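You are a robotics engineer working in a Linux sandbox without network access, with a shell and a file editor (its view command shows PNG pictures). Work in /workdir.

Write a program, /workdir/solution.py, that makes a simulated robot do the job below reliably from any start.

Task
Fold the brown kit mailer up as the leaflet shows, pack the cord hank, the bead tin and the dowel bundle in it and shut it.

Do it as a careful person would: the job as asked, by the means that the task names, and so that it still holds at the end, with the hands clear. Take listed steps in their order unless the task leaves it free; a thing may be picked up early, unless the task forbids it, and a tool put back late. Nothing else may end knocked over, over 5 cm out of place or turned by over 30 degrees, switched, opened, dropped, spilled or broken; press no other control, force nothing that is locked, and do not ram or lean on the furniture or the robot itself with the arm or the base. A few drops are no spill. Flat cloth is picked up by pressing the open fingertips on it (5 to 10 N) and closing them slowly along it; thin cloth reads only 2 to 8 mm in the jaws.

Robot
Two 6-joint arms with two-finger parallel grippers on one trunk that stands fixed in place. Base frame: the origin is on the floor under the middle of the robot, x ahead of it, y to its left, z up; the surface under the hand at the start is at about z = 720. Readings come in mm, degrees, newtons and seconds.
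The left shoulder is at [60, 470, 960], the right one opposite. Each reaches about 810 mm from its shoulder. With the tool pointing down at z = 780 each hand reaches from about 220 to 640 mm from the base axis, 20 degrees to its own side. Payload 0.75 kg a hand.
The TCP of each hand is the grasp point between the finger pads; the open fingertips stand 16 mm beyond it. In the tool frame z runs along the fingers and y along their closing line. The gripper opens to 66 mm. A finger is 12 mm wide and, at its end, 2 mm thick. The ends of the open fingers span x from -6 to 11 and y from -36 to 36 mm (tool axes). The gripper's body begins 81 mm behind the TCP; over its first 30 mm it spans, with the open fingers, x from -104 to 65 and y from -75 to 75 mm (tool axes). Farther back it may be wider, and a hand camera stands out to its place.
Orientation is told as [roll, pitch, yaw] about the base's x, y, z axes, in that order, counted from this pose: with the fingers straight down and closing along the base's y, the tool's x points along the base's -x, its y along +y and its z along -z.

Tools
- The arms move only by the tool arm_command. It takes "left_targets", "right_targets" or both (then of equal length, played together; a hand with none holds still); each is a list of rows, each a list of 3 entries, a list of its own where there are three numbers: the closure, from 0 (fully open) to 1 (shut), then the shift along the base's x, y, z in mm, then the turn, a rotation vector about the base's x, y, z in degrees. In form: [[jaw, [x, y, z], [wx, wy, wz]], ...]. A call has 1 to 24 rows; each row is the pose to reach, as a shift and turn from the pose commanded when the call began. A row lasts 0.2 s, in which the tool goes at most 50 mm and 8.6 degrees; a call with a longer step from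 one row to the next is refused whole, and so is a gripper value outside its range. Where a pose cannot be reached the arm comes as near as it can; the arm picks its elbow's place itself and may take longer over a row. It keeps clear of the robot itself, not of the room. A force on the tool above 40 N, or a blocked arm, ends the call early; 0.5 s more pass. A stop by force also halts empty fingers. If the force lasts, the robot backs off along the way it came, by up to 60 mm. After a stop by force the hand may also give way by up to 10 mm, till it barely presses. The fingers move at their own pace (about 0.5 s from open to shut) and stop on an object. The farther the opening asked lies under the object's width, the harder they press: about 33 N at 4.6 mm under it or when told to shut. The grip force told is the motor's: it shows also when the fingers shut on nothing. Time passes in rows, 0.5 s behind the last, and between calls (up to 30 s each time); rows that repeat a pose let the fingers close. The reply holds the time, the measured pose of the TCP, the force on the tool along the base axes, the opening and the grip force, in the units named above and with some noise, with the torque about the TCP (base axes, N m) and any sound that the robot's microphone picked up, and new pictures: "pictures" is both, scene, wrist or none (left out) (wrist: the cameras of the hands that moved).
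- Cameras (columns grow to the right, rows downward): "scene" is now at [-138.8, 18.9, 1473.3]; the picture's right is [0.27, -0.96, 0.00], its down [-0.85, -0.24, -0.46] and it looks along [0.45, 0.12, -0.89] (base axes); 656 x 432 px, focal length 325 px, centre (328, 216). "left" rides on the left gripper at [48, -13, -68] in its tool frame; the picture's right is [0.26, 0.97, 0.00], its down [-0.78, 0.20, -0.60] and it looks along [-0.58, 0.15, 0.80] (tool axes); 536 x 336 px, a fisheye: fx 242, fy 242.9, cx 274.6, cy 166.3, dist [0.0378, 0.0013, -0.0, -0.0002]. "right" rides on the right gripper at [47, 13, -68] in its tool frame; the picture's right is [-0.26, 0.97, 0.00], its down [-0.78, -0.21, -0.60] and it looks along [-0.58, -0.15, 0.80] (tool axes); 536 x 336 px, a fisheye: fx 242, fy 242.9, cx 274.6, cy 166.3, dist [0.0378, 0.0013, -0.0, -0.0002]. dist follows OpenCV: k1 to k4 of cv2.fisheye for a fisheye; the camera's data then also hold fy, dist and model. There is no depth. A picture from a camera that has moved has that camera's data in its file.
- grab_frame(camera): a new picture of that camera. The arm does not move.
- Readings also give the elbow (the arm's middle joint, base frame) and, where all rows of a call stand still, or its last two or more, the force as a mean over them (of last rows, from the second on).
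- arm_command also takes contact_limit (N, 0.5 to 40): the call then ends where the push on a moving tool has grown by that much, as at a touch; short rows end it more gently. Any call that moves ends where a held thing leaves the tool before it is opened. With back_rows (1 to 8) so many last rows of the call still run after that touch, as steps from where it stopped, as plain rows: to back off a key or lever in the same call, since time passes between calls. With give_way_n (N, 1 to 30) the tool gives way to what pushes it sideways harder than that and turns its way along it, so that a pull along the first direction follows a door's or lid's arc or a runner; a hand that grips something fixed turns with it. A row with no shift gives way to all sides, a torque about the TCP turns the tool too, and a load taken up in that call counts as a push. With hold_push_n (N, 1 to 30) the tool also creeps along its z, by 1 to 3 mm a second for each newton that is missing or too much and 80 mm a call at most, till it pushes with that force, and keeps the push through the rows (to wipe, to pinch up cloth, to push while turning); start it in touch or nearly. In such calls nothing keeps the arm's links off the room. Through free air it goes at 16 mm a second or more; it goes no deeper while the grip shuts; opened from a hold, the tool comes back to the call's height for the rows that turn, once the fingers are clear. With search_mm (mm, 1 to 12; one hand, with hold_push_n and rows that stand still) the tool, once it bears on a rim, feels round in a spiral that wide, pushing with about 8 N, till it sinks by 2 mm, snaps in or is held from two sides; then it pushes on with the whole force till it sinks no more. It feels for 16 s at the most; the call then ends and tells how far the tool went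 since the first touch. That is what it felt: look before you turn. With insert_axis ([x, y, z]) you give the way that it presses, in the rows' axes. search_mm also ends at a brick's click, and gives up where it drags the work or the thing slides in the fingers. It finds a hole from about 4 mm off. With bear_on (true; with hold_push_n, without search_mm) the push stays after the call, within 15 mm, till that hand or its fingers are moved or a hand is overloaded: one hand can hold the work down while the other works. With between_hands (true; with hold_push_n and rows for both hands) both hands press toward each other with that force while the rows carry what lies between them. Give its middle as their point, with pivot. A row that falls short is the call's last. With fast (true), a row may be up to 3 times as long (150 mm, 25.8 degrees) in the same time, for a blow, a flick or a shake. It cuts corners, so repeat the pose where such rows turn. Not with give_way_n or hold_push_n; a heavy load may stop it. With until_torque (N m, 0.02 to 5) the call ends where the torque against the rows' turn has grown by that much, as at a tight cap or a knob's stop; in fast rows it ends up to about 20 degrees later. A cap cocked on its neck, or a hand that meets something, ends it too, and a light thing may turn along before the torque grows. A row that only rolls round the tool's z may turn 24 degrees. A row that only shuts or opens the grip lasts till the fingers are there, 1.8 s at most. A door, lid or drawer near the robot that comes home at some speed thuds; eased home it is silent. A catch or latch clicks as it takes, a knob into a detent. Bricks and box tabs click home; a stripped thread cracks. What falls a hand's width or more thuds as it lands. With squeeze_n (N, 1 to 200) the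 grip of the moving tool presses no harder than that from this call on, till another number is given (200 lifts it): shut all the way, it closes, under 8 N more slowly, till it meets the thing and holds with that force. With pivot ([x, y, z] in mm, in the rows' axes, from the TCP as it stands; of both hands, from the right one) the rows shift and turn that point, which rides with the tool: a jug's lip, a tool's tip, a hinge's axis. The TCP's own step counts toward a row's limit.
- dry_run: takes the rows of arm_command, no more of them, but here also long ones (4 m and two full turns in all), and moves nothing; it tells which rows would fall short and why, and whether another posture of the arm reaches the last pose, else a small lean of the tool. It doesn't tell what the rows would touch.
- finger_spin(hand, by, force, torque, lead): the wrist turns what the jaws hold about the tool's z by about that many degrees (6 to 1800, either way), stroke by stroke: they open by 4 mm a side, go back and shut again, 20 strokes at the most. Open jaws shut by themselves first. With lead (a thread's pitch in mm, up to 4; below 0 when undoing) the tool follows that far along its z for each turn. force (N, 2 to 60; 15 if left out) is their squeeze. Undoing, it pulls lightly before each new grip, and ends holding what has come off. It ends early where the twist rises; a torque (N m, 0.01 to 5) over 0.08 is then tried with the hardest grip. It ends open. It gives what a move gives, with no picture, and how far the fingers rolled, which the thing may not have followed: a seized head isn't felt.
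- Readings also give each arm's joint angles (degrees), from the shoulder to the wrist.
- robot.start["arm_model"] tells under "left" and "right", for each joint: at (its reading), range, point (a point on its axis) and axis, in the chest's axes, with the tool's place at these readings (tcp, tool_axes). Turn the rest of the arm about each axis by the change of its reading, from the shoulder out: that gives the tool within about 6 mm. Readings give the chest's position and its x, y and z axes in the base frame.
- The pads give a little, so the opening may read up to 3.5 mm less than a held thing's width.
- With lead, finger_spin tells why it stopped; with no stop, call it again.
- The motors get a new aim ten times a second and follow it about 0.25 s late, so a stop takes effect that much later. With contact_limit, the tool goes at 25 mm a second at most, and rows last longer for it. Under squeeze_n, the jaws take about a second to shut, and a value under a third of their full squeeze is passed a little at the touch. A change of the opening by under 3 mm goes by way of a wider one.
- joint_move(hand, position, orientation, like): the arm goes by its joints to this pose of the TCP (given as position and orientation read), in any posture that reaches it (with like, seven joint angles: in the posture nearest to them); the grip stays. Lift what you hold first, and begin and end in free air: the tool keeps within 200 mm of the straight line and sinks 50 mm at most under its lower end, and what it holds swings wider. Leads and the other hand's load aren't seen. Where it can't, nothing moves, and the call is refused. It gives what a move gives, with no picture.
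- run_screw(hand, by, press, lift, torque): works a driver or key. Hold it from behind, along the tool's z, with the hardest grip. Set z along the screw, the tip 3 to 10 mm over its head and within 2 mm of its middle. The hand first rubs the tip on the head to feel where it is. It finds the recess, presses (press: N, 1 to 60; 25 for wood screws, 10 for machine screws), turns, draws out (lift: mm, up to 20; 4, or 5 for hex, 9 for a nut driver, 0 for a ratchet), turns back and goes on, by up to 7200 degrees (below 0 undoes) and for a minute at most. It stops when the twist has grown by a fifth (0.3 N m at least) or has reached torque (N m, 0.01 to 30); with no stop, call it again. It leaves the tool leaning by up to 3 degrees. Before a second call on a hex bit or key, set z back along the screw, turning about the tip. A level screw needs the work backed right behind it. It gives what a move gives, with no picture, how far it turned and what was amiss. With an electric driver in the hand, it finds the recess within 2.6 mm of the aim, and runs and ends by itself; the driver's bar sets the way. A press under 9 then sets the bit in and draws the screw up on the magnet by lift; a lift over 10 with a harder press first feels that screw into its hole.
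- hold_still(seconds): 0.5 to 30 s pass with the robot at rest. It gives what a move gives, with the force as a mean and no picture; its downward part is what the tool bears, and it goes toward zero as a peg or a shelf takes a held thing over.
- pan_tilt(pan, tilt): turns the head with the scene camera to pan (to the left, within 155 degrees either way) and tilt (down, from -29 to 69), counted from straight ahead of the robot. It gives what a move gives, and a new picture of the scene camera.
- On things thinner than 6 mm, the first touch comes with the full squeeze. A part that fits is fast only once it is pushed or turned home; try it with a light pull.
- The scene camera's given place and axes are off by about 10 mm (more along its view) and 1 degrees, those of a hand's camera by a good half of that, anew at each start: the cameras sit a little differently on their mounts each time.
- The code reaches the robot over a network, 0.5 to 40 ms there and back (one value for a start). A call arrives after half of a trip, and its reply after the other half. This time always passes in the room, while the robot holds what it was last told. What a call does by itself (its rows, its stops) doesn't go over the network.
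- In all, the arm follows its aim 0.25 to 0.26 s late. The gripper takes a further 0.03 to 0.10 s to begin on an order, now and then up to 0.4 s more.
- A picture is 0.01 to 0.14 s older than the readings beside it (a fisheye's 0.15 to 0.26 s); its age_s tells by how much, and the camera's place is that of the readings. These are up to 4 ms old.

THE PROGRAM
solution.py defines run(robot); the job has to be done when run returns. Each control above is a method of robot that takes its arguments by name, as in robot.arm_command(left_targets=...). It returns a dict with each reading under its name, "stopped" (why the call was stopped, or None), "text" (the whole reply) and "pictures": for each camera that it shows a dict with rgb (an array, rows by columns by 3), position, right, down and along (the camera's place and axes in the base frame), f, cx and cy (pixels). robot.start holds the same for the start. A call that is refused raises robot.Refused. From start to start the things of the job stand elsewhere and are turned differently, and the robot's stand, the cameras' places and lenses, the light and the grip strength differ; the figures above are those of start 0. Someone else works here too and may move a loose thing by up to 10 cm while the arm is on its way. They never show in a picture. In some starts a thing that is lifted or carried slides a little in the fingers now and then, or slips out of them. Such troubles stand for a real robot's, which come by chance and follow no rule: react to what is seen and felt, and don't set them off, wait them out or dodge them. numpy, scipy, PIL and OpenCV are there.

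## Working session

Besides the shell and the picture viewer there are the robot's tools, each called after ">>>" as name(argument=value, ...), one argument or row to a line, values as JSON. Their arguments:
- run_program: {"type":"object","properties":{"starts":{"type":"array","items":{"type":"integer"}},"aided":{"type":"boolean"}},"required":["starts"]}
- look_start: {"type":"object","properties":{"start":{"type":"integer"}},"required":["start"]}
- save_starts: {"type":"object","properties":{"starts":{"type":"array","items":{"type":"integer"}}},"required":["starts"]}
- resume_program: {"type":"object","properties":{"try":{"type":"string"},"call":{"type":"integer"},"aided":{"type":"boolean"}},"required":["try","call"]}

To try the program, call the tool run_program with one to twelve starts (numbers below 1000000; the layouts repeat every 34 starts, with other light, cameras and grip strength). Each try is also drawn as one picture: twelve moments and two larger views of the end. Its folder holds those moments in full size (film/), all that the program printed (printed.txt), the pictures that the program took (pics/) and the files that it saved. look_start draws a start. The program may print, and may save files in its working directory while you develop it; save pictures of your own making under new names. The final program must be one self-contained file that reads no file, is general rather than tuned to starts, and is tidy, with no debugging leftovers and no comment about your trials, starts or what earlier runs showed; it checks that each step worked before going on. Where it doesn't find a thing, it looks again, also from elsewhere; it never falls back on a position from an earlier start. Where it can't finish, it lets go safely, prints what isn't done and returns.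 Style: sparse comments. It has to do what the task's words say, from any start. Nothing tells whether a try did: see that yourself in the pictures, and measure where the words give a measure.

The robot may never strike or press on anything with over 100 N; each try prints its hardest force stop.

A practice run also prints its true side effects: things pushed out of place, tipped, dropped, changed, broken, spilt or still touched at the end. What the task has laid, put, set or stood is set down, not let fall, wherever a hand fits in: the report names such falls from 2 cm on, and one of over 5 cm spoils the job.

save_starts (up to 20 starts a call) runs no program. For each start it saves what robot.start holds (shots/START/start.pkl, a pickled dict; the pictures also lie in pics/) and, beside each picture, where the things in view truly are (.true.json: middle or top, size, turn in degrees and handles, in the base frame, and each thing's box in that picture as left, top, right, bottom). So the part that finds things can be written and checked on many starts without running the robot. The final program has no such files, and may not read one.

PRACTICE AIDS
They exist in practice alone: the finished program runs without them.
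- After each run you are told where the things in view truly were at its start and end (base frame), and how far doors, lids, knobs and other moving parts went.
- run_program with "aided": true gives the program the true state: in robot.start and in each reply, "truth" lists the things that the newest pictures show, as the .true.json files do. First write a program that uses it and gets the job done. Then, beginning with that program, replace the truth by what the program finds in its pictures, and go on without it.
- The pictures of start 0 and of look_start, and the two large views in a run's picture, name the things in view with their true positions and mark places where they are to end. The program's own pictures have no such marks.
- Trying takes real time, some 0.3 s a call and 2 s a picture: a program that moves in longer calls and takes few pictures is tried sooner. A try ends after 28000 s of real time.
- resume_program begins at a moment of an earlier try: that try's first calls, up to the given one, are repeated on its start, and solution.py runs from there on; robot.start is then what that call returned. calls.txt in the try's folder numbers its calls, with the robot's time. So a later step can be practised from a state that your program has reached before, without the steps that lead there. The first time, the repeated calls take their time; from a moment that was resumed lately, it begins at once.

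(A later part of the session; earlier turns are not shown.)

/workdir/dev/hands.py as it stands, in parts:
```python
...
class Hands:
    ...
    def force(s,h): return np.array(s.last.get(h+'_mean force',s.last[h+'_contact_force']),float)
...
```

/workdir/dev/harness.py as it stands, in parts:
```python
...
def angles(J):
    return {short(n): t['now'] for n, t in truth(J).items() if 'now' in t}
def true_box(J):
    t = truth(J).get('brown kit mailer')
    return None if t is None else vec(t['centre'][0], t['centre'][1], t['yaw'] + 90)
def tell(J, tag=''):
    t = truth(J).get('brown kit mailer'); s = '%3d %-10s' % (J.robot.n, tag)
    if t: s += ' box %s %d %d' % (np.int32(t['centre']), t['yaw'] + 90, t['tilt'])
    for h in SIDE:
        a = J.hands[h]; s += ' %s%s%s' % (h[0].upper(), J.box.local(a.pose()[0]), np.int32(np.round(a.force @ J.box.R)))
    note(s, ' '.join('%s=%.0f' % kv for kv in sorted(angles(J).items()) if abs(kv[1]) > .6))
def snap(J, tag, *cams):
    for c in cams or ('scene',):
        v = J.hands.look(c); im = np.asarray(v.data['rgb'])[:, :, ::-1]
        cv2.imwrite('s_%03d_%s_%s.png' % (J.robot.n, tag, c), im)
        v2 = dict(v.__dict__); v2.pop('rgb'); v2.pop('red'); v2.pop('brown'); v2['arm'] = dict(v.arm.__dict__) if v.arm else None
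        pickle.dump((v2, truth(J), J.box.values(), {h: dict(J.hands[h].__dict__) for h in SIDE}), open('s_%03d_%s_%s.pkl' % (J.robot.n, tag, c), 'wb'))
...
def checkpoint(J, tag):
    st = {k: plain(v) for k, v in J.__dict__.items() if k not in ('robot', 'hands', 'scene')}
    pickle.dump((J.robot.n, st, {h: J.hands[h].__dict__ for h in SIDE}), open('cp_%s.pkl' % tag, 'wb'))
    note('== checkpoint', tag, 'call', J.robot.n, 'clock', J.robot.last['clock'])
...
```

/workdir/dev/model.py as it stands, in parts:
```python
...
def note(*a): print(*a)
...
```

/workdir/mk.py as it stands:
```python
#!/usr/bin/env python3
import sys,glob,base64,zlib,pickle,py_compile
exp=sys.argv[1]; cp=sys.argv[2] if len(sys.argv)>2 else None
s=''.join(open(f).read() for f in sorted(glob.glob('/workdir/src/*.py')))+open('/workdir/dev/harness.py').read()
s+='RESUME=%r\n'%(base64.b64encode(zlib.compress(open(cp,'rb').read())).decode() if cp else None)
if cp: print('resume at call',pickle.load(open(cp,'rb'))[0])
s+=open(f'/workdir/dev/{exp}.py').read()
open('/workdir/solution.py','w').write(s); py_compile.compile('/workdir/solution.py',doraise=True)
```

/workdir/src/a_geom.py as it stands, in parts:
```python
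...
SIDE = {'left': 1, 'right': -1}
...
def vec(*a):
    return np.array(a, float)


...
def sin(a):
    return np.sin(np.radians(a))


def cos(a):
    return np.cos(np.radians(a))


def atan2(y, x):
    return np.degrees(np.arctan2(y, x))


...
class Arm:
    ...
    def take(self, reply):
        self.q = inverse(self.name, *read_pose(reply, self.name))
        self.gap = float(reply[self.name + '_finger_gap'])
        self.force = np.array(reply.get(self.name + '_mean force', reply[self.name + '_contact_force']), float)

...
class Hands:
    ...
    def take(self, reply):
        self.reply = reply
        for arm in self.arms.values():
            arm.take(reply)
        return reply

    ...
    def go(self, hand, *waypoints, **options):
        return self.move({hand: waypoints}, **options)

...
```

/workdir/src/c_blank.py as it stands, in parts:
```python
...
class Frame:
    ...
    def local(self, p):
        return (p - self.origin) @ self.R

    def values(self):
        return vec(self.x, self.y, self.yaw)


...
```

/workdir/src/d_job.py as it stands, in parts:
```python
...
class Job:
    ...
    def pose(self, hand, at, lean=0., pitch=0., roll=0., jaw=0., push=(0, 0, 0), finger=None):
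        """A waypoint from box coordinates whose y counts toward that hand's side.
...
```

```bash
cd /workdir && cat > dev/x4.py <<'E'
OUT=(0,1,0)
def hold(J,h,at,lean,pitch=0,roll=0,f=18):
    H=J.hands; P=J.pose
    H.go(h,P(h,(at[0],at[1],50),lean,pitch,roll),P(h,(at[0],at[1],10),lean,pitch,roll),free=True)
    H.go(h,P(h,(at[0],at[1],3),lean,pitch,roll),P(h,(at[0],at[1],3),lean,pitch,roll,push=(0,0,-f)),step=4); tell(J,'hold')
def pry(J,h,x,v0,L,lean=40,f=7,top=60):
    H=J.hands
    def F(v,z,push=(0,0,0)): return J.pose(h,(x,v,z),lean,jaw=66,push=push,finger=OUT)
    e=v0+L
    H.go(h,F(e+10,50),F(e+6,7),free=True)
    H.go(h,F(e+5,0),F(e,0,(0,-f,-1)),F(e,0,(0,-f,0)),step=4); tell(J,'edge')
    H.go(h,F(e,1.5,(0,-f,0)),F(e,3,(0,-f,0)),F(e,5,(0,-f,0)),*[F(v0+L*cos(a),1+L*sin(a),(0,-f*cos(a),-f*sin(a))) for a in range(12,top+1,12)],step=30); tell(J,'arc')
    H.go(h,F(e+12,L),F(e+12,8),step=20); tell(J,'off')
def main(J):
    H=J.hands; P=J.pose; h='right'
    hold(J,'left',(22,30),25,-8)
    pry(J,h,-80,90,49)
    checkpoint(J,'pried')
    def F(x,v,z,push=(0,0,0)): return J.pose(h,(x,v,z),40,jaw=66,push=push,finger=OUT)
    H.go(h,F(-90,135,3),F(-90,100,2),step=12); tell(J,'in100')
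    H.go(h,F(-90,93,1),F(-90,91,1,(0,-4,0)),step=4); tell(J,'in91')
    snap(J,'in','right')
    r=38
    for a,v in ((10,91),(20,90),(40,88),(60,85),(75,80),(90,75)):
        o=2+5*sin(a)
        H.go(h,F(-54-r*cos(a)-o*sin(a),v,1+r*sin(a)-o*cos(a)+2*cos(a),(0,-3*cos(a),0)),step=8); tell(J,'up%d'%a)
    for a in (100,110,120,130):
        H.go(h,F(-54-r*cos(a)-7*sin(a),75,1+r*sin(a)-7*cos(a)),step=8); tell(J,'up%d'%a)
        H.go(h,F(-100,80,45),step=15); tell(J,'  back')
    checkpoint(J,'front')
    H.take(J.robot.hold_still(seconds=20)); tell(J,'wait')
    snap(J,'end','right')
E
./mk.py x4 runs/008_start14/cp_cal.pkl
```

```text
resume at call 12
```

>>> resume_program(
  try="008_start14",
  call=12,
  aided=true,
)

```text
start 14: the program ran to its end; ended at 76 s after 25 calls; force stops 1, the hardest at 40 N; side effects: kit box is still touched; picture: runs/012_start14/film.png
truly, at the start (base frame, mm): brown kit mailer middle [343.0, 16.0, 721.0], turned -91.0 degrees; cord hank middle [587.0, 211.0, 730.0], turned -115.0 degrees; brown kit mailer inside top [347.0, 16.0, 723.0], turned -91.0 degrees; bead tin middle [462.0, 215.0, 730.0], turned 17.0 degrees; dowel bundle middle [479.0, -205.0, 728.0], turned -31.0 degrees; brown kit mailer right back ear middle [423.0, -99.0, 721.0], turned to 0.0 degrees (shut 90.0, open 0.0); brown kit mailer right outer wall middle [341.0, -107.0, 721.0], turned to -0.0 degrees (shut 90.0, open 0.0); brown kit mailer right wall top middle [340.0, -139.0, 721.0], turned to 0.0 degrees (shut 90.0, open 0.0); brown kit mailer right inner wall middle [339.0, -171.0, 721.0], turned to 0.0 degrees (shut 90.0, open 0.0); brown kit mailer right lid wing middle [506.0, -91.0, 721.0], turned to 0.0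 degrees (shut 90.0, open 0.0); brown kit mailer back wall middle [427.0, 14.0, 721.0], turned to -0.0 degrees (shut 90.0, open 0.0); brown kit mailer right front ear middle [259.0, -96.0, 721.0], turned to -0.0 degrees (shut 90.0, open 0.0); brown kit mailer left wall top middle [347.0, 171.0, 721.0], turned to 0.0 degrees (shut 90.0, open 0.0); brown kit mailer left inner wall middle [347.0, 202.0, 721.0], turned to 0.0 degrees (shut 90.0, open 0.0); brown kit mailer left outer wall middle [346.0, 138.0, 721.0], turned to -0.0 degrees (shut 90.0, open 0.0); brown kit mailer lid middle [508.0, 12.0, 721.0], turned to -0.0 degrees (shut 90.0, open 0.0)
truly, at the end (base frame, mm): brown kit mailer middle [344.0, 24.0, 721.0], turned -95.0 degrees; brown kit mailer inside top [348.0, 24.0, 723.0], turned -95.0 degrees; bead tin middle [462.0, 215.0, 730.0], turned 17.0 degrees; dowel bundle middle [479.0, -205.0, 728.0], turned -31.0 degrees; brown kit mailer back wall middle [427.0, 17.0, 722.0], turned to 0.0 degrees (shut 90.0, open 0.0); brown kit mailer right front ear middle [253.0, -81.0, 722.0], turned to -0.0 degrees (shut 90.0, open 0.0); brown kit mailer left outer wall middle [356.0, 146.0, 722.0], turned to 0.2 degrees (shut 90.0, open 0.0); brown kit mailer left back ear middle [436.0, 130.0, 722.0], turned to 0.1 degrees (shut 90.0, open 0.0); brown kit mailer front wall middle [262.0, 32.0, 722.0], turned to 0.0 degrees (shut 90.0, open 0.0); brown kit mailer right outer wall middle [333.0, -98.0, 722.0], turned to 0.1 degrees (shut 90.0, open 0.0); brown kit mailer left wall top middle [358.0, 178.0, 722.0], turned to -0.0 degrees (shut 90.0, open 0.0); brown kit mailer left front ear middle [273.0, 145.0, 722.0], turned to 0.0 degrees (shut 90.0,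 open 0.0); brown kit mailer right wall top middle [330.0, -130.0, 722.0], turned to -0.0 degrees (shut 90.0, open 0.0); brown kit mailer lid middle [508.0, 9.0, 722.0], turned to -0.0 degrees (shut 90.0, open 0.0); brown kit mailer right back ear middle [415.0, -96.0, 722.0], turned to 0.1 degrees (shut 90.0, open 0.0); brown kit mailer left lid wing middle [518.0, 112.0, 722.0], turned to 0.0 degrees (shut 90.0, open 0.0)
truly, parts that move: brown kit mailer right back ear turns from 90 (shut) to 0 (open) degrees: 0 at the start, 0 to 0.1 on the way, 0.1 at the end; brown kit mailer right outer wall turns from 90 (shut) to 0 (open) degrees: -0 at the start, -0 to 0.2 on the way, 0.1 at the end; brown kit mailer right wall top turns from 90 (shut) to 0 (open) degrees: 0 at the start, 0 to 0 on the way, -0 at the end; brown kit mailer right inner wall turns from 90 (shut) to 0 (open) degrees: 0 at the start, 0 to 0 on the way, -0 at the end; brown kit mailer right lid wing turns from 90 (shut) to 0 (open) degrees: 0 at the start, 0 to 0 on the way, 0 at the end; brown kit mailer back wall turns from 90 (shut) to 0 (open) degrees: -0 at the start, -0 to -0 on the way, 0 at the end; brown kit mailer right front ear turns from 90 (shut) to 0 (open) degrees: -0 at the start, -0 to 1 on the way, -0 at the end; brown kit mailer left wall top turns from 90 (shut) to 0 (open) degrees: 0 at the start, 0 to 0 on the way, -0 at the end
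```

```bash
cd /workdir && cut -c1-400 $(ls -d runs/* | tail -1)/out.txt
```

```text
 14 hold       box [343  16 721] -1 0 L[22.  30.3  3.4][-4  5 24] R[  -1.  -139.4  100.6][ 4  5 -5] 
 16 edge       box [343  16 721] -1 0 L[22.1 30.3  3.3][-3  6 26] R[ -78.1 -111.5   23.4][ -4 -14   8] 
 17 arc        box [343  16 721] -1 0 L[22.2 30.2  3.3][-5  6 27] R[-88.2 -88.1  58.9][ 1 -1 -6] rFE=1
 18 off        box [343  16 721] -1 0 L[22.2 30.2  3.3][-4  6 27] R[ -78.8 -126.    29.7][-3 -3  5] rFE=1
== checkpoint pried call 18 clock 32.9
   !! 19 ['stopped in row 5 (left hand): the force on the tool passed its limit at 40 N (the readings are from after the stop); the commanded pose is now the measured one']
 19 in100      box [344  21 722] -5 0 L[24.2 28.5  6.6][-3  1  2] R[ -83.8 -105.4   23.1][ 5  8 -1] 
 20 in91       box [344  24 721] -5 0 L[24.  28.8  6.3][-1  1  1] R[-94.4 -61.3  30.3][-3 -4  4] 
 22 up10       box [344  24 721] -5 0 L[24.  28.8  6.2][-2  1  2] R[-95.5 -63.9  34.1][ 5  5 -8] 
 23 up20       box [344  24 721] -5 0 L[24.  28.9  6.1][-2  2  2] R[-95.6 -63.2  40. ][ 2  2 -6] 
 24 up40       box [344  24 721] -5 0 L[23.9 28.8  6.1][-2  1  2] R[-87.3 -61.8  50.8][ 0  0 -7] 
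 25 up60       box [344  24 721] -5 0 L[23.9 28.9  6.1][-1  1  1] R[-77.6 -59.   58.2][ 0  0 -6] 
 26 up75       box [344  24 721] -5 0 L[23.8 28.9  6. ][-2  1  2] R[-69.6 -56.   63.4][-3 -3  0] 
 27 up90       box [344  24 721] -5 0 L[23.7 29.   5.9][-2  2  2] R[-59.1 -51.8  65.6][-5 -5  3] 
 28 up100      box [344  24 721] -5 0 L[23.7 29.   5.8][-2  2  2] R[-52.4 -52.   66.5][-6 -6  3] 
 29   back     box [344  24 721] -5 0 L[23.6 29.1  5.7][-1  2  2] R[-99.8 -56.   69.3][ 6  7 -6] 
 30 up110      box [344  24 721] -5 0 L[23.5 29.2  5.6][-1  2  1] R[-46.4 -51.5  65.3][-4 -6  4] 
 31   back     box [344  24 721] -5 0 L[23.4 29.4  5.3][-1  1  2] R[-100.   -56.    70.7][ 5  7 -6] 
 32 up120      box [344  24 721] -5 0 L[23.3 29.5  5.1][-1  1  2] R[-39.8 -51.5  64. ][-4 -5  4] 
 33   back     box [344  24 721] -5 0 L[23.3 29.6  5. ][-1  2  1] R[-99.2 -55.4  72.2][ 4  8 -6] 
 34 up130      box [344  24 721] -5 0 L[23.2 29.7  4.9][-2  1  2] R[-33.6 -51.3  60.1][-6 -6  4] 
 35   back     box [344  24 721] -5 0 L[23.2 29.7  4.8][-2  1  1] R[-100.   -55.3   70.4][ 5  6 -6] 
== checkpoint front call 35 clock 55.2
 36 wait       box [344  24 721] -5 0 L[23.1 29.6  4.5][-1  1  1] R[-100.   -56.1   72.3][ 4  5 -5] 
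```

```bash
cd /workdir && cat > dev/x5.py <<'E'
OUT=(0,1,0)
def main(J):
    H=J.hands; h='right'; A=H[h]
    def trial(x,v0,L,key,lean,jaw,f,down,zs):
        def F(v,z,push=(0,0,0)): return J.pose(h,(x,v,z),lean,jaw=jaw,push=push,finger=OUT)
        def where():
            p,R=A.pose(); return J.box.local(p-R[:,1]*np.sign(R[2,1])*jaw/2)
        e=v0+L
        H.go(h,F(e+10,16),F(e+6,7),free=True)
        H.go(h,F(e+5,0),F(e,0,(0,-f,-down)),F(e,0,(0,-f,-down)),step=4); a=where(); fa=A.force.copy()
        H.go(h,*[F(v0+np.sqrt(L*L-z*z),z,(0,-f,-f*z/L)) for z in zs],step=30)
        note(key,lean,jaw,f,down,zs,a,np.int32(fa),where(),np.int32(A.force),'ANGLE',angles(J).get(key),angles(J).get('rT'))
    for lean,jaw in ((45,30),(40,66),(45,0),(30,30)):
        for f,down in ((3,0),(7,0),(12,0),(7,4)):
            trial(-77,90,49,'rFE',lean,jaw,f,down,(2,4,6,9))
    for f in (3,7,12):
        trial(77,90,49,'rBE',45,30,f,0,(2,4,6,9))
        trial(0,158,55,'rI',45,30,f,0,(2,4,6,9))
    tell(J)
E
./mk.py x5 runs/008_start14/cp_hold.pkl
```

```text
resume at call 14
```

>>> resume_program(
  try="008_start14",
  call=14,
  aided=true,
)

```text
start 14: the program ran to its end; ended at 115 s after 66 calls; force stops 3, the hardest at 40 N; side effects: kit box is still touched; picture: runs/013_start14/film.png
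truly, at the start (base frame, mm): brown kit mailer middle [343.0, 16.0, 721.0], turned -91.0 degrees; cord hank middle [587.0, 211.0, 730.0], turned -115.0 degrees; brown kit mailer inside top [347.0, 16.0, 723.0], turned -91.0 degrees; bead tin middle [462.0, 215.0, 730.0], turned 17.0 degrees; dowel bundle middle [479.0, -205.0, 728.0], turned -31.0 degrees; brown kit mailer right back ear middle [423.0, -99.0, 721.0], turned to 0.0 degrees (shut 90.0, open 0.0); brown kit mailer right outer wall middle [341.0, -107.0, 721.0], turned to -0.0 degrees (shut 90.0, open 0.0); brown kit mailer right wall top middle [340.0, -139.0, 721.0], turned to 0.0 degrees (shut 90.0, open 0.0); brown kit mailer right inner wall middle [339.0, -171.0, 721.0], turned to 0.0 degrees (shut 90.0, open 0.0); brown kit mailer right lid wing middle [506.0, -91.0, 721.0], turned to 0.0 degrees (shut 90.0, open 0.0); brown kit mailer back wall middle [427.0, 14.0, 721.0], turned to -0.0 degrees (shut 90.0, open 0.0); brown kit mailer right front ear middle [259.0, -96.0, 721.0], turned to -0.0 degrees (shut 90.0, open 0.0); brown kit mailer left wall top middle [347.0, 171.0, 721.0], turned to 0.0 degrees (shut 90.0, open 0.0); brown kit mailer left inner wall middle [347.0, 202.0, 721.0], turned to 0.0 degrees (shut 90.0, open 0.0); brown kit mailer left outer wall middle [346.0, 138.0, 721.0], turned to -0.0 degrees (shut 90.0, open 0.0); brown kit mailer lid middle [508.0, 12.0, 721.0], turned to -0.0 degrees (shut 90.0, open 0.0)
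truly, at the end (base frame, mm): brown kit mailer middle [341.0, 36.0, 721.0], turned -93.0 degrees; cord hank middle [587.0, 211.0, 730.0], turned -115.0 degrees; brown kit mailer inside top [345.0, 36.0, 723.0], turned -93.0 degrees; bead tin middle [462.0, 215.0, 730.0], turned 17.0 degrees; dowel bundle middle [480.0, -204.0, 728.0], turned -31.0 degrees; brown kit mailer right inner wall middle [333.0, -150.0, 722.0], turned to -0.0 degrees (shut 90.0, open 0.0); brown kit mailer right wall top middle [334.0, -119.0, 722.0], turned to -0.0 degrees (shut 90.0, open 0.0); brown kit mailer back wall middle [425.0, 32.0, 721.0], turned to -0.0 degrees (shut 90.0, open 0.0); brown kit mailer front wall middle [259.0, 40.0, 722.0], turned to 0.1 degrees (shut 90.0, open 0.0); brown kit mailer right outer wall middle [336.0, -86.0, 722.0], turned to 0.0 degrees (shut 90.0, open 0.0); brown kit mailer right back ear middle [418.0, -81.0, 721.0], turned to 0.0 degrees (shut 90.0, open 0.0); brown kit mailer right front ear middle [255.0, -74.0, 722.0], turned to 0.1 degrees (shut 90.0, open 0.0); brown kit mailer left outer wall middle [347.0, 158.0, 722.0], turned to 0.1 degrees (shut 90.0, open 0.0); brown kit mailer left back ear middle [428.0, 146.0, 722.0], turned to 0.0 degrees (shut 90.0, open 0.0); brown kit mailer left front ear middle [265.0, 153.0, 722.0], turned to 0.0 degrees (shut 90.0, open 0.0); brown kit mailer lid middle [506.0, 28.0, 721.0], turned to 0.0 degrees (shut 90.0, open 0.0)
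truly, parts that move: brown kit mailer right back ear turns from 90 (shut) to 0 (open) degrees: 0 at the start, -0.1 to 0.4 on the way, 0 at the end; brown kit mailer right outer wall turns from 90 (shut) to 0 (open) degrees: -0 at the start, -0 to 0.3 on the way, 0 at the end; brown kit mailer right wall top turns from 90 (shut) to 0 (open) degrees: 0 at the start, 0 to 0 on the way, -0 at the end; brown kit mailer right inner wall turns from 90 (shut) to 0 (open) degrees: 0 at the start, 0 to 0 on the way, -0 at the end; brown kit mailer right lid wing turns from 90 (shut) to 0 (open) degrees: 0 at the start, 0 to 0 on the way, 0 at the end; brown kit mailer back wall turns from 90 (shut) to 0 (open) degrees: -0 at the start, -0 to -0 on the way, -0 at the end; brown kit mailer right front ear turns from 90 (shut) to 0 (open) degrees: -0 at the start, -0 to 6.2 on the way, 0.1 at the end; brown kit mailer left wall top turns from 90 (shut) to 0 (open) degrees: 0 at the start, 0 to 0 on the way, -0 at the end
```

```bash
cd /workdir && cut -c1-400 $(ls -d runs/* | tail -1)/out.txt
```

```text
rFE 45 30 3 0 (2, 4, 6, 9) [ -73.7 -138.6    2.2] [-3 -5  3] [ -77.4 -137.4    8.5] [  3   1 -10] ANGLE 6.1 -0.0
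rFE 45 30 7 0 (2, 4, 6, 9) [ -74.7 -137.1    2.5] [ -4 -15  11] [ -78.1 -136.8    8.7] [  5  -1 -10] ANGLE 6.2 -0.0
   !! 22 ['stopped in row 5 (left hand): the force on the tool passed its limit at 40 N (the readings are from after the stop); the commanded pose is now the measured one']
rFE 45 30 12 0 (2, 4, 6, 9) [ -76.5 -135.7    2.4] [ 1  1 -1] [ -84.5 -121.9   19. ] [ 3  2 -9] ANGLE 0.3 -0.0
rFE 45 30 7 4 (2, 4, 6, 9) [ -75.6 -135.4    2.3] [ -3 -10  10] [ -84.1 -128.2   12.6] [ 4  3 -8] ANGLE 0.3 -0.0
rFE 40 66 3 0 (2, 4, 6, 9) [ -76.2 -136.4    2.3] [-2 -5  1] [ -79.3 -131.4   10.9] [ 4  4 -8] ANGLE 0.3 -0.0
rFE 40 66 7 0 (2, 4, 6, 9) [ -82.5 -128.5    4. ] [-3 -5  5] [ -82.9 -127.4   13.1] [ 5  4 -7] ANGLE 0.3 -0.0
rFE 40 66 12 0 (2, 4, 6, 9) [ -87.4 -121.1    7. ] [-4 -5  3] [ -88.8 -122.4   13.9] [ 3  3 -8] ANGLE -0.0 -0.0
rFE 40 66 7 4 (2, 4, 6, 9) [ -76.6 -141.1    1.8] [ -7 -21  20] [ -84.9 -128.7   11.7] [ 3  4 -8] ANGLE -0.0 -0.0
rFE 45 0 3 0 (2, 4, 6, 9) [ -80.8 -135.3    2.1] [-3 -4  4] [ -81.1 -135.2    9.8] [ 3  3 -9] ANGLE -0.0 -0.0
rFE 45 0 7 0 (2, 4, 6, 9) [ -82.7 -129.5    3.8] [-3 -4  4] [ -84.1 -129.6   11.2] [ 2  2 -9] ANGLE -0.0 -0.0
rFE 45 0 12 0 (2, 4, 6, 9) [ -85.5 -123.3    5.3] [-2 -3  2] [ -86.8 -123.5   12.7] [ 3  3 -8] ANGLE -0.0 -0.0
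rFE 45 0 7 4 (2, 4, 6, 9) [ -74.2 -138.1    1.8] [ -3 -13  15] [ -84.  -128.7    9.4] [  3   3 -10] ANGLE 0.0 -0.0
rFE 30 30 3 0 (2, 4, 6, 9) [ -75.2 -139.2    1.6] [-3 -7  5] [ -79.9 -133.3    8.7] [ 3  3 -7] ANGLE 0.0 -0.0
rFE 30 30 7 0 (2, 4, 6, 9) [ -82.4 -127.5    4.4] [-1 -1  3] [ -82.3 -126.9   12.8] [ 3  5 -8] ANGLE 0.0 -0.0
rFE 30 30 12 0 (2, 4, 6, 9) [ -86.9 -121.7    6.4] [-2 -3  4] [ -87.1 -120.6   14.5] [ 4  4 -7] ANGLE 0.0 -0.0
rFE 30 30 7 4 (2, 4, 6, 9) [ -77.2 -135.1    1.6] [ -3 -11  12] [ -83.7 -125.7   12.3] [ 3  4 -7] ANGLE 0.0 -0.0
rBE 45 30 3 0 (2, 4, 6, 9) [  78.6 -135.     3.9] [-6 -5  7] [  67.7 -130.7    5.4] [ 7  4 -8] ANGLE -0.0 -0.0
rI 45 30 3 0 (2, 4, 6, 9) [  -4.1 -207.2    1.4] [-5 -2  4] [  -6.1 -207.8    9.4] [ 5  2 -8] ANGLE -0.0 -0.0
rBE 45 30 7 0 (2, 4, 6, 9) [  67.7 -125.     2.4] [-5 -5  3] [  62.  -122.1    5.5] [ 6  4 -8] ANGLE -0.0 -0.0
   !! 73 ['stopped in row 5 (right hand): the force on the tool passed its limit at 40 N (the readings are from after the stop); the commanded pose is now the measured one']
rI 45 30 7 0 (2, 4, 6, 9) [   0.4 -213.3    1.4] [1 1 0] [  -4.  -199.9   14.7] [ 5  2 -8] ANGLE -0.0 -0.0
rBE 45 30 12 0 (2, 4, 6, 9) [  55.4 -108.4    6.6] [-6 -3  3] [  50.8 -110.2    8.4] [ 3  2 -8] ANGLE 0.0 -0.0
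   !! 79 ['stopped in row 5 (right hand): the force on the tool passed its limit at 40 N (the readings are from after the stop); the commanded pose is now the measured one']
rI 45 30 12 0 (2, 4, 6, 9) [   0.4 -213.1    1.4] [1 1 0] [ -11.  -192.8   16.1] [ 4  1 -8] ANGLE -0.0 -0.0
 80            box [341  36 721] -3 0 L[ -7.8 -10.4   4.7][-1  1  0] R[ -11.7 -182.4   26.9][ 5  1 -8] 
```

```bash
cd /workdir && cat > dev/x5.py <<'E'
OUT=(0,1,0)
def hold(J,h,at,lean,pitch=0,roll=0,f=13):
    H=J.hands; P=J.pose
    H.go(h,P(h,(at[0],at[1],25),lean,pitch,roll),P(h,(at[0],at[1],10),lean,pitch,roll),free=True)
    H.go(h,P(h,(at[0],at[1],3),lean,pitch,roll),P(h,(at[0],at[1],3),lean,pitch,roll,push=(0,0,-f)),step=4); tell(J,'hold')
def main(J):
    H=J.hands; h='right'; A=H[h]
    hold(J,'left',(0,20),25)
    off=J.box.values()-true_box(J)
    def trial(x,v0,L,key,lean,jaw,f,dz,zs):
        if not H['left'].push.any():
            J.box=Frame(*(true_box(J)+off)); hold(J,'left',(0,20),25)
        def F(v,z,push=(0,0,0)): return J.pose(h,(x,v,z),lean,jaw=jaw,push=push,finger=OUT)
        def where():
            p,R=A.pose(); return J.box.local(p-R[:,1]*np.sign(R[2,1])*jaw/2)
        e=v0+L
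        H.go(h,F(e+8,16),F(e+4,7),free=True)
        H.go(h,F(e+3.5,3),F(e+3.5,-.5),step=4); c=where(); z0=c[2]+dz
        H.go(h,F(e,z0),F(e,z0,(0,-f,0)),step=4); a=where(); fa=A.force.copy()
        H.go(h,*[F(v0+np.sqrt(L*L-z*z),z0+z,(0,-f,-f*z/L)) for z in zs],step=30)
        note('%4s'%key,lean,jaw,f,dz,zs,c,a,np.int32(fa),where(),'ANGLE %.1f'%(angles(J).get(key,-9)+(angles(J).get('rT',0) if key=='rI' else 0)))
    for key,x,v0,L in (('rFE',-77,90,49),('rI',0,158,55),('rBE',77,90,49)):
        for lean in (40,25):
            for f,dz,zs in ((2,-.5,(2,4,7)),(4,-.5,(2,4,7)),(4,-1.5,(2,4,7)),(4,-.5,(7,)),(6,-.5,(2,4,7))):
                trial(x,v0,L,key,lean,66 if lean==40 else 30,f,dz,zs)
    tell(J)
E
./mk.py x5 runs/008_start14/cp_cal.pkl
```

```text
resume at call 12
```

>>> resume_program(
  try="008_start14",
  call=12,
  aided=true,
)

```text
start 14: the program ran to its end; ended at 157 s after 123 calls; force stops 1, the hardest at 40 N; side effects: kit box is still touched; picture: runs/014_start14/film.png
truly, at the start (base frame, mm): brown kit mailer middle [343.0, 16.0, 721.0], turned -91.0 degrees; cord hank middle [587.0, 211.0, 730.0], turned -115.0 degrees; brown kit mailer inside top [347.0, 16.0, 723.0], turned -91.0 degrees; bead tin middle [462.0, 215.0, 730.0], turned 17.0 degrees; dowel bundle middle [479.0, -205.0, 728.0], turned -31.0 degrees; brown kit mailer right back ear middle [423.0, -99.0, 721.0], turned to 0.0 degrees (shut 90.0, open 0.0); brown kit mailer right outer wall middle [341.0, -107.0, 721.0], turned to -0.0 degrees (shut 90.0, open 0.0); brown kit mailer right wall top middle [340.0, -139.0, 721.0], turned to 0.0 degrees (shut 90.0, open 0.0); brown kit mailer right inner wall middle [339.0, -171.0,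 721.0], turned to 0.0 degrees (shut 90.0, open 0.0); brown kit mailer right lid wing middle [506.0, -91.0, 721.0], turned to 0.0 degrees (shut 90.0, open 0.0); brown kit mailer back wall middle [427.0, 14.0, 721.0], turned to -0.0 degrees (shut 90.0, open 0.0); brown kit mailer right front ear middle [259.0, -96.0, 721.0], turned to -0.0 degrees (shut 90.0, open 0.0); brown kit mailer left wall top middle [347.0, 171.0, 721.0], turned to 0.0 degrees (shut 90.0, open 0.0); brown kit mailer left inner wall middle [347.0, 202.0, 721.0], turned to 0.0 degrees (shut 90.0, open 0.0); brown kit mailer left outer wall middle [346.0, 138.0, 721.0], turned to -0.0 degrees (shut 90.0, open 0.0); brown kit mailer lid middle [508.0, 12.0, 721.0], turned to -0.0 degrees (shut 90.0, open 0.0)
truly, at the end (base frame, mm): brown kit mailer middle [345.0, 35.0, 722.0], turned -90.0 degrees; cord hank middle [587.0, 211.0, 730.0], turned -115.0 degrees; brown kit mailer inside top [349.0, 35.0, 723.0], turned -90.0 degrees; bead tin middle [462.0, 215.0, 730.0], turned 17.0 degrees; dowel bundle middle [479.0, -205.0, 728.0], turned -31.0 degrees; brown kit mailer right back ear middle [426.0, -78.0, 722.0], turned to 0.2 degrees (shut 90.0, open 0.0); brown kit mailer right outer wall middle [345.0, -87.0, 722.0], turned to 0.0 degrees (shut 90.0, open 0.0); brown kit mailer right wall top middle [345.0, -120.0, 722.0], turned to 0.9 degrees (shut 90.0, open 0.0); brown kit mailer back wall middle [428.0, 35.0, 722.0], turned to -0.0 degrees (shut 90.0, open 0.0); brown kit mailer right inner wall middle [345.0, -151.0, 723.0], turned to 1.0 degrees (shut 90.0, open 0.0); brown kit mailer front wall middle [262.0, 35.0, 722.0], turned to 0.3 degrees (shut 90.0, open 0.0); brown kit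 mailer right lid wing middle [510.0, -68.0, 722.0], turned to 0.0 degrees (shut 90.0, open 0.0); brown kit mailer left outer wall middle [345.0, 158.0, 722.0], turned to 0.1 degrees (shut 90.0, open 0.0); brown kit mailer left back ear middle [426.0, 149.0, 722.0], turned to 0.3 degrees (shut 90.0, open 0.0); brown kit mailer left front ear middle [263.0, 149.0, 722.0], turned to 0.3 degrees (shut 90.0, open 0.0); brown kit mailer left wall top middle [345.0, 190.0, 722.0], turned to -0.0 degrees (shut 90.0, open 0.0)
truly, parts that move: brown kit mailer right back ear turns from 90 (shut) to 0 (open) degrees: 0 at the start, 0 to 0.4 on the way, 0.2 at the end; brown kit mailer right outer wall turns from 90 (shut) to 0 (open) degrees: -0 at the start, -0 to 5.4 on the way, 0 at the end; brown kit mailer right wall top turns from 90 (shut) to 0 (open) degrees: 0 at the start, 0 to 2.5 on the way, 0.9 at the end; brown kit mailer right inner wall turns from 90 (shut) to 0 (open) degrees: 0 at the start, 0 to 2.1 on the way, 1 at the end; brown kit mailer right lid wing turns from 90 (shut) to 0 (open) degrees: 0 at the start, 0 to 0 on the way, 0 at the end; brown kit mailer back wall turns from 90 (shut) to 0 (open) degrees: -0 at the start, -0 to -0 on the way, -0 at the end; brown kit mailer right front ear turns from 90 (shut) to 0 (open) degrees: -0 at the start, -0 to 4.8 on the way, 0.9 at the end; brown kit mailer left wall top turns from 90 (shut) to 0 (open) degrees: 0 at the start, 0 to 0 on the way, -0 at the end
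```

```bash
cd /workdir && cut -c1-400 $(ls -d runs/* | tail -1)/out.txt
```

```text
 14 hold       box [344  15 721] -1 0 L[ 0.9 19.4  3.3][-1  2 20] R[  -1.  -139.4  100.5][ 5  5 -5] 
 rFE 40 66 2 -0.5 (2, 4, 7) [ -76.6 -141.4    1.9] [ -77.  -137.7    2.4] [ 0 -4  0] [ -78.2 -135.3    9.6] ANGLE 1.4
 rFE 40 66 4 -0.5 (2, 4, 7) [ -77.1 -141.7    2. ] [ -77.3 -137.7    3. ] [-1 -6 -1] [ -80.7 -133.9    8.7] ANGLE 1.1
 rFE 40 66 4 -1.5 (2, 4, 7) [ -75.6 -141.6    2. ] [ -75.5 -141.2    1.9] [ -5 -15  15] [ -79.9 -134.9    7.8] ANGLE 1.1
 rFE 40 66 4 -0.5 (7,) [ -76.7 -141.1    1.9] [ -76.5 -137.6    2.9] [-1 -7 -1] [ -77.5 -137.5    5.7] ANGLE 2.7
 rFE 40 66 6 -0.5 (2, 4, 7) [ -77.9 -141.2    2.1] [ -78.4 -137.6    3. ] [ 0 -6 -4] [ -78.8 -137.2    7.6] ANGLE 4.8
 rFE 25 30 2 -0.5 (2, 4, 7) [ -77.2 -142.1    1.1] [ -76.9 -140.5    1.3] [ -4 -11  11] [ -79.8 -136.7    7.1] ANGLE 0.8
 rFE 25 30 4 -0.5 (2, 4, 7) [ -76.9 -142.4    1.4] [ -78.6 -137.8    1.7] [-2 -7  4] [ -78.  -137.3    6.9] ANGLE 4.7
 rFE 25 30 4 -1.5 (2, 4, 7) [ -77.5 -141.4    1.3] [ -77.1 -137.8    1.4] [ -3 -11  11] [ -78.3 -138.     3.9] ANGLE 3.7
 rFE 25 30 4 -0.5 (7,) [ -77.1 -141.2    1.1] [ -76.6 -137.5    1.6] [ -5 -12   8] [ -77.9 -137.5    5.3] ANGLE 4.8
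 rFE 25 30 6 -0.5 (2, 4, 7) [ -77.5 -141.2    1.3] [ -77.  -137.5    1.5] [ -3 -12   8] [ -79.5 -137.2    4.8] ANGLE 3.4
  rI 40 66 2 -0.5 (2, 4, 7) [   0.5 -216.     1. ] [   2.9 -214.7    1.3] [-3 -9  6] [  -3.9 -211.7    4.7] ANGLE 0.5
  rI 40 66 4 -0.5 (2, 4, 7) [   0.8 -215.5    1.1] [   2.8 -214.8    1.1] [ -6 -10   4] [   1.8 -214.6    5.6] ANGLE 1.2
  rI 40 66 4 -1.5 (2, 4, 7) [   0.4 -215.7    1.1] [   2.  -211.7    1.3] [-7 -8 13] [  -3.2 -205.5    6.6] ANGLE 4.6
  rI 40 66 4 -0.5 (7,) [   0.2 -215.3    1.3] [  -0.2 -209.5    2.2] [ 0 -7  0] [  -3.1 -205.8    7.6] ANGLE 4.6
  rI 40 66 6 -0.5 (2, 4, 7) [   0.7 -215.1    1.2] [   2.1 -214.7    1.3] [ -4 -12   2] [   1.  -214.7    5.7] ANGLE 1.9
  rI 25 30 2 -0.5 (2, 4, 7) [  -0.2 -216.     0.4] [   0.5 -214.6    0.8] [ -7 -10   8] [   0.5 -214.1    6.5] ANGLE 1.5
  rI 25 30 4 -0.5 (2, 4, 7) [  -0.2 -215.8    0.3] [   0.3 -213.4    0.7] [ -8 -13  10] [  -0.2 -213.2    3.2] ANGLE 2.4
  rI 25 30 4 -1.5 (2, 4, 7) [  -0.2 -216.3    0.3] [   0.1 -213.6    0.5] [ -6 -12  10] [   0.  -213.3    3.5] ANGLE 2.4
  rI 25 30 4 -0.5 (7,) [  -1.4 -215.6    0.4] [  -0.8 -213.6    0.8] [ -7 -10   8] [  -0.8 -213.2    3.3] ANGLE 2.3
  rI 25 30 6 -0.5 (2, 4, 7) [   0.2 -215.8    0.5] [   0.9 -213.5    0.7] [ -7 -13   8] [   1.1 -213.3    4.2] ANGLE 2.3
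   !! 95 ['stopped in row 2 (left hand): the force on the tool passed its limit at 40 N (the readings are from after the stop); the commanded pose is now the measured one']
 rBE 40 66 2 -0.5 (2, 4, 7) [  77.7 -142.9    6.3] [  72.2 -135.1    9.5] [ 0  0 -6] [  72.9 -134.    17.2] ANGLE 0.4
 rBE 40 66 4 -0.5 (2, 4, 7) [  77.4 -142.2    2.9] [  70.7 -127.8    7.1] [-2  0 -3] [  70.7 -126.7   13.1] ANGLE 0.4
 rBE 40 66 4 -1.5 (2, 4, 7) [  76.7 -141.8    1.3] [  69.4 -127.3    2.2] [-6 -4  4] [  68.8 -126.9    5.7] ANGLE 0.3
 rBE 40 66 4 -0.5 (7,) [  76.1 -140.4    1.2] [  67.3 -126.4    2.2] [-6 -4  4] [  66.7 -125.9    7. ] ANGLE 0.3
 rBE 40 66 6 -0.5 (2, 4, 7) [  77.  -142.     1.1] [  65.5 -121.8    2.6] [-5 -4  4] [  65.2 -121.9    7.5] ANGLE 0.3
 rBE 25 30 2 -0.5 (2, 4, 7) [  76.5 -142.6    0.5] [  72.4 -134.     0.5] [-7 -4  3] [  72.6 -133.1    5.7] ANGLE 0.3
 rBE 25 30 4 -0.5 (2, 4, 7) [  77.5 -142.1    0.5] [  68.5 -126.6    2.5] [-5 -5  3] [  68.  -126.     5.7] ANGLE 0.3
 rBE 25 30 4 -1.5 (2, 4, 7) [  75.9 -140.4    0.5] [  68.4 -127.1    0.9] [-5 -4  5] [  67.6 -126.6    3.6] ANGLE 0.3
 rBE 25 30 4 -0.5 (7,) [  76.7 -142.7    0.4] [  69.  -127.9    1.2] [-7 -5  4] [  69.  -129.2    4.2] ANGLE 0.3
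 rBE 25 30 6 -0.5 (2, 4, 7) [  76.7 -142.6    0.6] [  62.6 -121.     2.4] [-5 -4  3] [  63.6 -122.2    5.2] ANGLE 0.2
135            box [345  35 722] 0 0 L[ 2.8 19.3  4.3][0 0 1] R[  63.1 -108.6   11.6][ 2  2 -6] rI=1 rT=1
```

```bash
cd /workdir && cat > dev/lib1.py <<'E'
OUT=(0,1,0)
def hold(J,h,at,lean,pitch=0,roll=0,f=14):
    H=J.hands; P=J.pose
    H.go(h,P(h,(at[0],at[1],25),lean,pitch,roll),P(h,(at[0],at[1],10),lean,pitch,roll),free=True)
    H.go(h,P(h,(at[0],at[1],3),lean,pitch,roll),P(h,(at[0],at[1],3),lean,pitch,roll,push=(0,0,-f)),step=4); tell(J,'hold')
def low(J,h):
    A=J.hands[h]; p,R=A.pose(); return J.box.local(p-R[:,1]*np.sign(R[2,1])*A.jaw/2)*vec(1,SIDE[h],1)
def pry(J,h,x,v0,L,lean=22,f=5,top=60):
    H=J.hands
    def F(v,z,push=(0,0,0)): return J.pose(h,(x,v,z),lean,jaw=30,push=push,finger=OUT)
    e=v0+L
    H.go(h,F(e+8,40),F(e+5,7),free=True)
    H.go(h,F(e+4,3),F(e+4,-1),step=4); z0=low(J,h)[2]-.8
    H.go(h,F(e,z0),F(e,z0,(0,-f,0)),step=4); tell(J,'edge'); note('   ',low(J,h))
    H.go(h,*[F(v0+L*cos(a),z0+L*sin(a),(0,-f*cos(a),-f*sin(a))) for a in [3,7]+list(range(15,top+1,15))],step=30); tell(J,'arc'); note('   ',low(J,h))
    H.go(h,F(v0+L*cos(top)+5,L*sin(top)+12),F(e+14,L),step=20); tell(J,'off')
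    return z0
E
cat > dev/x4.py <<'E'
def main(J):
    H=J.hands; P=J.pose; h='right'
    hold(J,'left',(22,30),25,-8)
    z0=pry(J,h,-77,90,49)
    checkpoint(J,'pried')
    if angles(J)['rFE']<10: return
    def F(x,v,z,push=(0,0,0)): return J.pose(h,(x,v,z),40,jaw=66,push=push,finger=OUT)
    H.go(h,F(-90,152,30),F(-90,150,8),F(-90,135,6),F(-90,105,4),step=16); tell(J,'in100'); note('   ',low(J,h))
    H.go(h,F(-90,95,2.5),F(-90,91,2),F(-90,91,2,(0,-3,0)),step=4); tell(J,'in91'); note('   ',low(J,h))
    snap(J,'in','right')
    r=38
    for a,v in ((10,91),(20,90),(40,88),(60,85),(75,80),(90,75)):
        o=2+5*sin(a)
        H.go(h,F(-54-r*cos(a)-o*sin(a),v,1+r*sin(a)-o*cos(a)+2*cos(a),(0,-3*cos(a),0)),step=8); tell(J,'up%d'%a); note('   ',low(J,h))
    for a in (100,110,120,130):
        H.go(h,F(-54-r*cos(a)-7*sin(a),75,1+r*sin(a)-7*cos(a)),step=8); tell(J,'up%d'%a)
        H.go(h,F(-100,80,45),step=15); tell(J,'  back')
    checkpoint(J,'front')
    H.take(J.robot.hold_still(seconds=20)); tell(J,'wait')
    snap(J,'end','right')
E
sed -i "s#s+=open(f'/workdir/dev/{exp}.py').read()#s+=open('/workdir/dev/lib1.py').read()+open(f'/workdir/dev/{exp}.py').read()#" mk.py
./mk.py x4 runs/008_start14/cp_cal.pkl
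```

```text
resume at call 12
```

>>> resume_program(
  try="008_start14",
  call=12,
  aided=true,
)

```text
start 14: the program ran to its end; ended at 32 s after 7 calls; force stops 0; side effects: kit box is still touched; picture: runs/015_start14/film.png
truly, at the start (base frame, mm): brown kit mailer middle [343.0, 16.0, 721.0], turned -91.0 degrees; cord hank middle [587.0, 211.0, 730.0], turned -115.0 degrees; brown kit mailer inside top [347.0, 16.0, 723.0], turned -91.0 degrees; bead tin middle [462.0, 215.0, 730.0], turned 17.0 degrees; dowel bundle middle [479.0, -205.0, 728.0], turned -31.0 degrees; brown kit mailer right back ear middle [423.0, -99.0, 721.0], turned to 0.0 degrees (shut 90.0, open 0.0); brown kit mailer right outer wall middle [341.0, -107.0, 721.0], turned to -0.0 degrees (shut 90.0, open 0.0); brown kit mailer right wall top middle [340.0, -139.0, 721.0], turned to 0.0 degrees (shut 90.0, open 0.0); brown kit mailer right inner wall middle [339.0, -171.0, 721.0], turned to 0.0 degrees (shut 90.0, open 0.0); brown kit mailer right lid wing middle [506.0, -91.0, 721.0], turned to 0.0 degrees (shut 90.0, open 0.0); brown kit mailer back wall middle [427.0, 14.0, 721.0], turned to -0.0 degrees (shut 90.0, open 0.0); brown kit mailer right front ear middle [259.0, -96.0, 721.0], turned to -0.0 degrees (shut 90.0, open 0.0); brown kit mailer left wall top middle [347.0, 171.0, 721.0], turned to 0.0 degrees (shut 90.0, open 0.0); brown kit mailer left inner wall middle [347.0, 202.0, 721.0], turned to 0.0 degrees (shut 90.0, open 0.0); brown kit mailer left outer wall middle [346.0, 138.0, 721.0], turned to -0.0 degrees (shut 90.0, open 0.0); brown kit mailer lid middle [508.0, 12.0, 721.0], turned to -0.0 degrees (shut 90.0, open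 0.0)
truly, at the end (base frame, mm): brown kit mailer middle [343.0, 16.0, 721.0], turned -91.0 degrees; brown kit mailer inside top [347.0, 16.0, 723.0], turned -91.0 degrees; bead tin middle [462.0, 215.0, 730.0], turned 17.0 degrees; dowel bundle middle [479.0, -205.0, 728.0], turned -31.0 degrees; brown kit mailer back wall middle [427.0, 14.0, 721.0], turned to 0.0 degrees (shut 90.0, open 0.0); brown kit mailer right front ear middle [259.0, -96.0, 722.0], turned to 0.2 degrees (shut 90.0, open 0.0); brown kit mailer left outer wall middle [346.0, 138.0, 721.0], turned to 0.0 degrees (shut 90.0, open 0.0); brown kit mailer left back ear middle [428.0, 128.0, 721.0], turned to 0.0 degrees (shut 90.0, open 0.0); brown kit mailer right wall top middle [340.0, -139.0, 722.0], turned to -0.0 degrees (shut 90.0, open 0.0); brown kit mailer right outer wall middle [341.0, -107.0, 722.0], turned to 0.0 degrees (shut 90.0, open 0.0); brown kit mailer right inner wall middle [339.0, -171.0, 722.0], turned to -0.0 degrees (shut 90.0, open 0.0); brown kit mailer front wall middle [261.0, 18.0, 722.0], turned to 0.0 degrees (shut 90.0, open 0.0); brown kit mailer left wall top middle [347.0, 171.0, 722.0], turned to -0.0 degrees (shut 90.0, open 0.0); brown kit mailer left front ear middle [264.0, 131.0, 722.0], turned to 0.0 degrees (shut 90.0, open 0.0); brown kit mailer lid middle [508.0, 12.0, 722.0], turned to -0.0 degrees (shut 90.0, open 0.0); brown kit mailer left inner wall middle [348.0, 202.0, 722.0], turned to -0.0 degrees (shut 90.0, open 0.0)
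truly, parts that move: brown kit mailer right back ear turns from 90 (shut) to 0 (open) degrees: 0 at the start, 0 to 0 on the way, 0 at the end; brown kit mailer right outer wall turns from 90 (shut) to 0 (open) degrees: -0 at the start, -0 to -0 on the way, 0 at the end; brown kit mailer right wall top turns from 90 (shut) to 0 (open) degrees: 0 at the start, 0 to 0 on the way, -0 at the end; brown kit mailer right inner wall turns from 90 (shut) to 0 (open) degrees: 0 at the start, 0 to 0 on the way, -0 at the end; brown kit mailer right lid wing turns from 90 (shut) to 0 (open) degrees: 0 at the start, 0 to 0 on the way, 0 at the end; brown kit mailer back wall turns from 90 (shut) to 0 (open) degrees: -0 at the start, -0 to -0 on the way, 0 at the end; brown kit mailer right front ear turns from 90 (shut) to 0 (open) degrees: -0 at the start, -0 to 0.2 on the way, 0.2 at the end; brown kit mailer left wall top turns from 90 (shut) to 0 (open) degrees: 0 at the start, 0 to 0 on the way, -0 at the end
```

```bash
cd /workdir && cut -c1-400 $(ls -d runs/* | tail -1)/out.txt
```

```text
 14 hold       box [343  16 721] -1 0 L[22.4 30.9  3.4][-7  8 22] R[  -1.  -139.4  100.5][ 5  5 -5] 
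 17 edge       box [343  16 721] -1 0 L[22.5 30.9  3.4][-6  8 23] R[ -78.3 -123.7    6.7][ -2 -10   4] 
    [-78.3 137.6   1. ]
 18 arc        box [343  16 721] -1 0 L[22.6 30.9  3.4][-7  7 22] R[ -80.8 -100.9   44.4][ 0  1 -7] 
    [-80.7 114.9  38.8]
 19 off        box [343  16 721] -1 0 L[22.7 30.8  3.4][-6  8 22] R[ -75.3 -138.4   55. ][ 5  7 -5] 
== checkpoint pried call 19 clock 32.5
```

```bash
cd /workdir && cat > dev/x5.py <<'E'
def main(J):
    H=J.hands; h='right'; A=H[h]
    hold(J,'left',(0,20),25,f=16)
    def trial(x,v0,L,key,lean,f,angs):
        def F(v,z,push=(0,0,0)): return J.pose(h,(x,v,z),lean,jaw=30,push=push,finger=OUT)
        e=v0+L
        H.go(h,F(e+8,25),F(e+5,7),free=True)
        H.go(h,F(e+4,3),F(e+4,-1),step=4); z0=low(J,h)[2]-.8
        H.go(h,F(e,z0),F(e,z0,(0,-f,0)),step=4); a=low(J,h); fa=A.force.copy()
        H.go(h,*[F(v0+L*cos(a),z0+L*sin(a),(0,-f*cos(a),-f*sin(a))) for a in angs],step=30); b=low(J,h)
        note('%4s'%key,lean,f,angs,a,np.int32(fa),b,np.int32(A.force),'r %.1f tipangle %.1f'%(np.hypot(b[1]-v0,b[2]-a[2]),atan2(b[2]-a[2],b[1]-v0)),'ANGLE %.1f'%angles(J).get(key,-9), 'F %.1f B %.1f'%(angles(J).get('F',-9),angles(J).get('B',-9)))
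        H.go(h,F(e+12,max(20,b[2])),step=20)
    for key,x,v0,L in (('rFE',-77,90,49),('rBE',77,90,49)):
        for angs in ((3,7,12),(3,7,13,20),(3,7,15,23,30)):
            for f in (5,8):
                trial(x,v0,L,key,22,f,angs)
    tell(J)
E
./mk.py x5 runs/008_start14/cp_cal.pkl
```

```text
resume at call 12
```

>>> resume_program(
  try="008_start14",
  call=12,
  aided=true,
)

```text
start 14: the program ran to its end; ended at 91 s after 62 calls; force stops 0; side effects: kit box is still touched; picture: runs/016_start14/film.png
truly, at the start (base frame, mm): brown kit mailer middle [343.0, 16.0, 721.0], turned -91.0 degrees; cord hank middle [587.0, 211.0, 730.0], turned -115.0 degrees; brown kit mailer inside top [347.0, 16.0, 723.0], turned -91.0 degrees; bead tin middle [462.0, 215.0, 730.0], turned 17.0 degrees; dowel bundle middle [479.0, -205.0, 728.0], turned -31.0 degrees; brown kit mailer right back ear middle [423.0, -99.0, 721.0], turned to 0.0 degrees (shut 90.0, open 0.0); brown kit mailer right outer wall middle [341.0, -107.0, 721.0], turned to -0.0 degrees (shut 90.0, open 0.0); brown kit mailer right wall top middle [340.0, -139.0, 721.0], turned to 0.0 degrees (shut 90.0, open 0.0); brown kit mailer right inner wall middle [339.0, -171.0, 721.0], turned to 0.0 degrees (shut 90.0, open 0.0); brown kit mailer right lid wing middle [506.0, -91.0, 721.0], turned to 0.0 degrees (shut 90.0, open 0.0); brown kit mailer back wall middle [427.0, 14.0, 721.0], turned to -0.0 degrees (shut 90.0, open 0.0); brown kit mailer right front ear middle [259.0, -96.0, 721.0], turned to -0.0 degrees (shut 90.0, open 0.0); brown kit mailer left wall top middle [347.0, 171.0, 721.0], turned to 0.0 degrees (shut 90.0, open 0.0); brown kit mailer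 left inner wall middle [347.0, 202.0, 721.0], turned to 0.0 degrees (shut 90.0, open 0.0); brown kit mailer left outer wall middle [346.0, 138.0, 721.0], turned to -0.0 degrees (shut 90.0, open 0.0); brown kit mailer lid middle [508.0, 12.0, 721.0], turned to -0.0 degrees (shut 90.0, open 0.0)
truly, at the end (base frame, mm): brown kit mailer middle [345.0, 16.0, 721.0], turned -91.0 degrees; cord hank middle [587.0, 211.0, 730.0], turned -115.0 degrees; brown kit mailer inside top [349.0, 16.0, 723.0], turned -91.0 degrees; bead tin middle [462.0, 215.0, 730.0], turned 17.0 degrees; dowel bundle middle [479.0, -205.0, 728.0], turned -31.0 degrees; brown kit mailer right back ear middle [426.0, -99.0, 723.0], turned to 3.1 degrees (shut 90.0, open 0.0); brown kit mailer back wall middle [428.0, 15.0, 721.0], turned to 0.0 degrees (shut 90.0, open 0.0); brown kit mailer right wall top middle [344.0, -139.0, 722.0], turned to -0.0 degrees (shut 90.0, open 0.0); brown kit mailer right outer wall middle [344.0, -107.0, 722.0], turned to 0.0 degrees (shut 90.0, open 0.0); brown kit mailer front wall middle [263.0, 16.0, 722.0], turned to 0.0 degrees (shut 90.0, open 0.0); brown kit mailer left outer wall middle [347.0, 138.0, 722.0], turned to 0.1 degrees (shut 90.0, open 0.0); brown kit mailer right inner wall middle [344.0, -171.0, 722.0], turned to -0.0 degrees (shut 90.0, open 0.0); brown kit mailer right lid wing middle [509.0, -89.0, 722.0], turned to -0.0 degrees (shut 90.0, open 0.0); brown kit mailer left back ear middle [428.0, 128.0, 722.0], turned to 0.0 degrees (shut 90.0, open 0.0); brown kit mailer left front ear middle [265.0, 130.0, 722.0], turned to 0.0 degrees (shut 90.0, open 0.0); brown kit mailer left wall top middle [347.0, 170.0, 722.0], turned to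 -0.0 degrees (shut 90.0, open 0.0)
truly, parts that move: brown kit mailer right back ear turns from 90 (shut) to 0 (open) degrees: 0 at the start, -0.1 to 19.2 on the way, 3.1 at the end; brown kit mailer right outer wall turns from 90 (shut) to 0 (open) degrees: -0 at the start, -0 to -0 on the way, 0 at the end; brown kit mailer right wall top turns from 90 (shut) to 0 (open) degrees: 0 at the start, 0 to 0 on the way, -0 at the end; brown kit mailer right inner wall turns from 90 (shut) to 0 (open) degrees: 0 at the start, 0 to 0 on the way, -0 at the end; brown kit mailer right lid wing turns from 90 (shut) to 0 (open) degrees: 0 at the start, 0 to 0 on the way, -0 at the end; brown kit mailer back wall turns from 90 (shut) to 0 (open) degrees: -0 at the start, -0 to -0 on the way, 0 at the end; brown kit mailer right front ear turns from 90 (shut) to 0 (open) degrees: -0 at the start, -0 to 8.2 on the way, 0 at the end; brown kit mailer left wall top turns from 90 (shut) to 0 (open) degrees: 0 at the start, 0 to 0 on the way, -0 at the end
```

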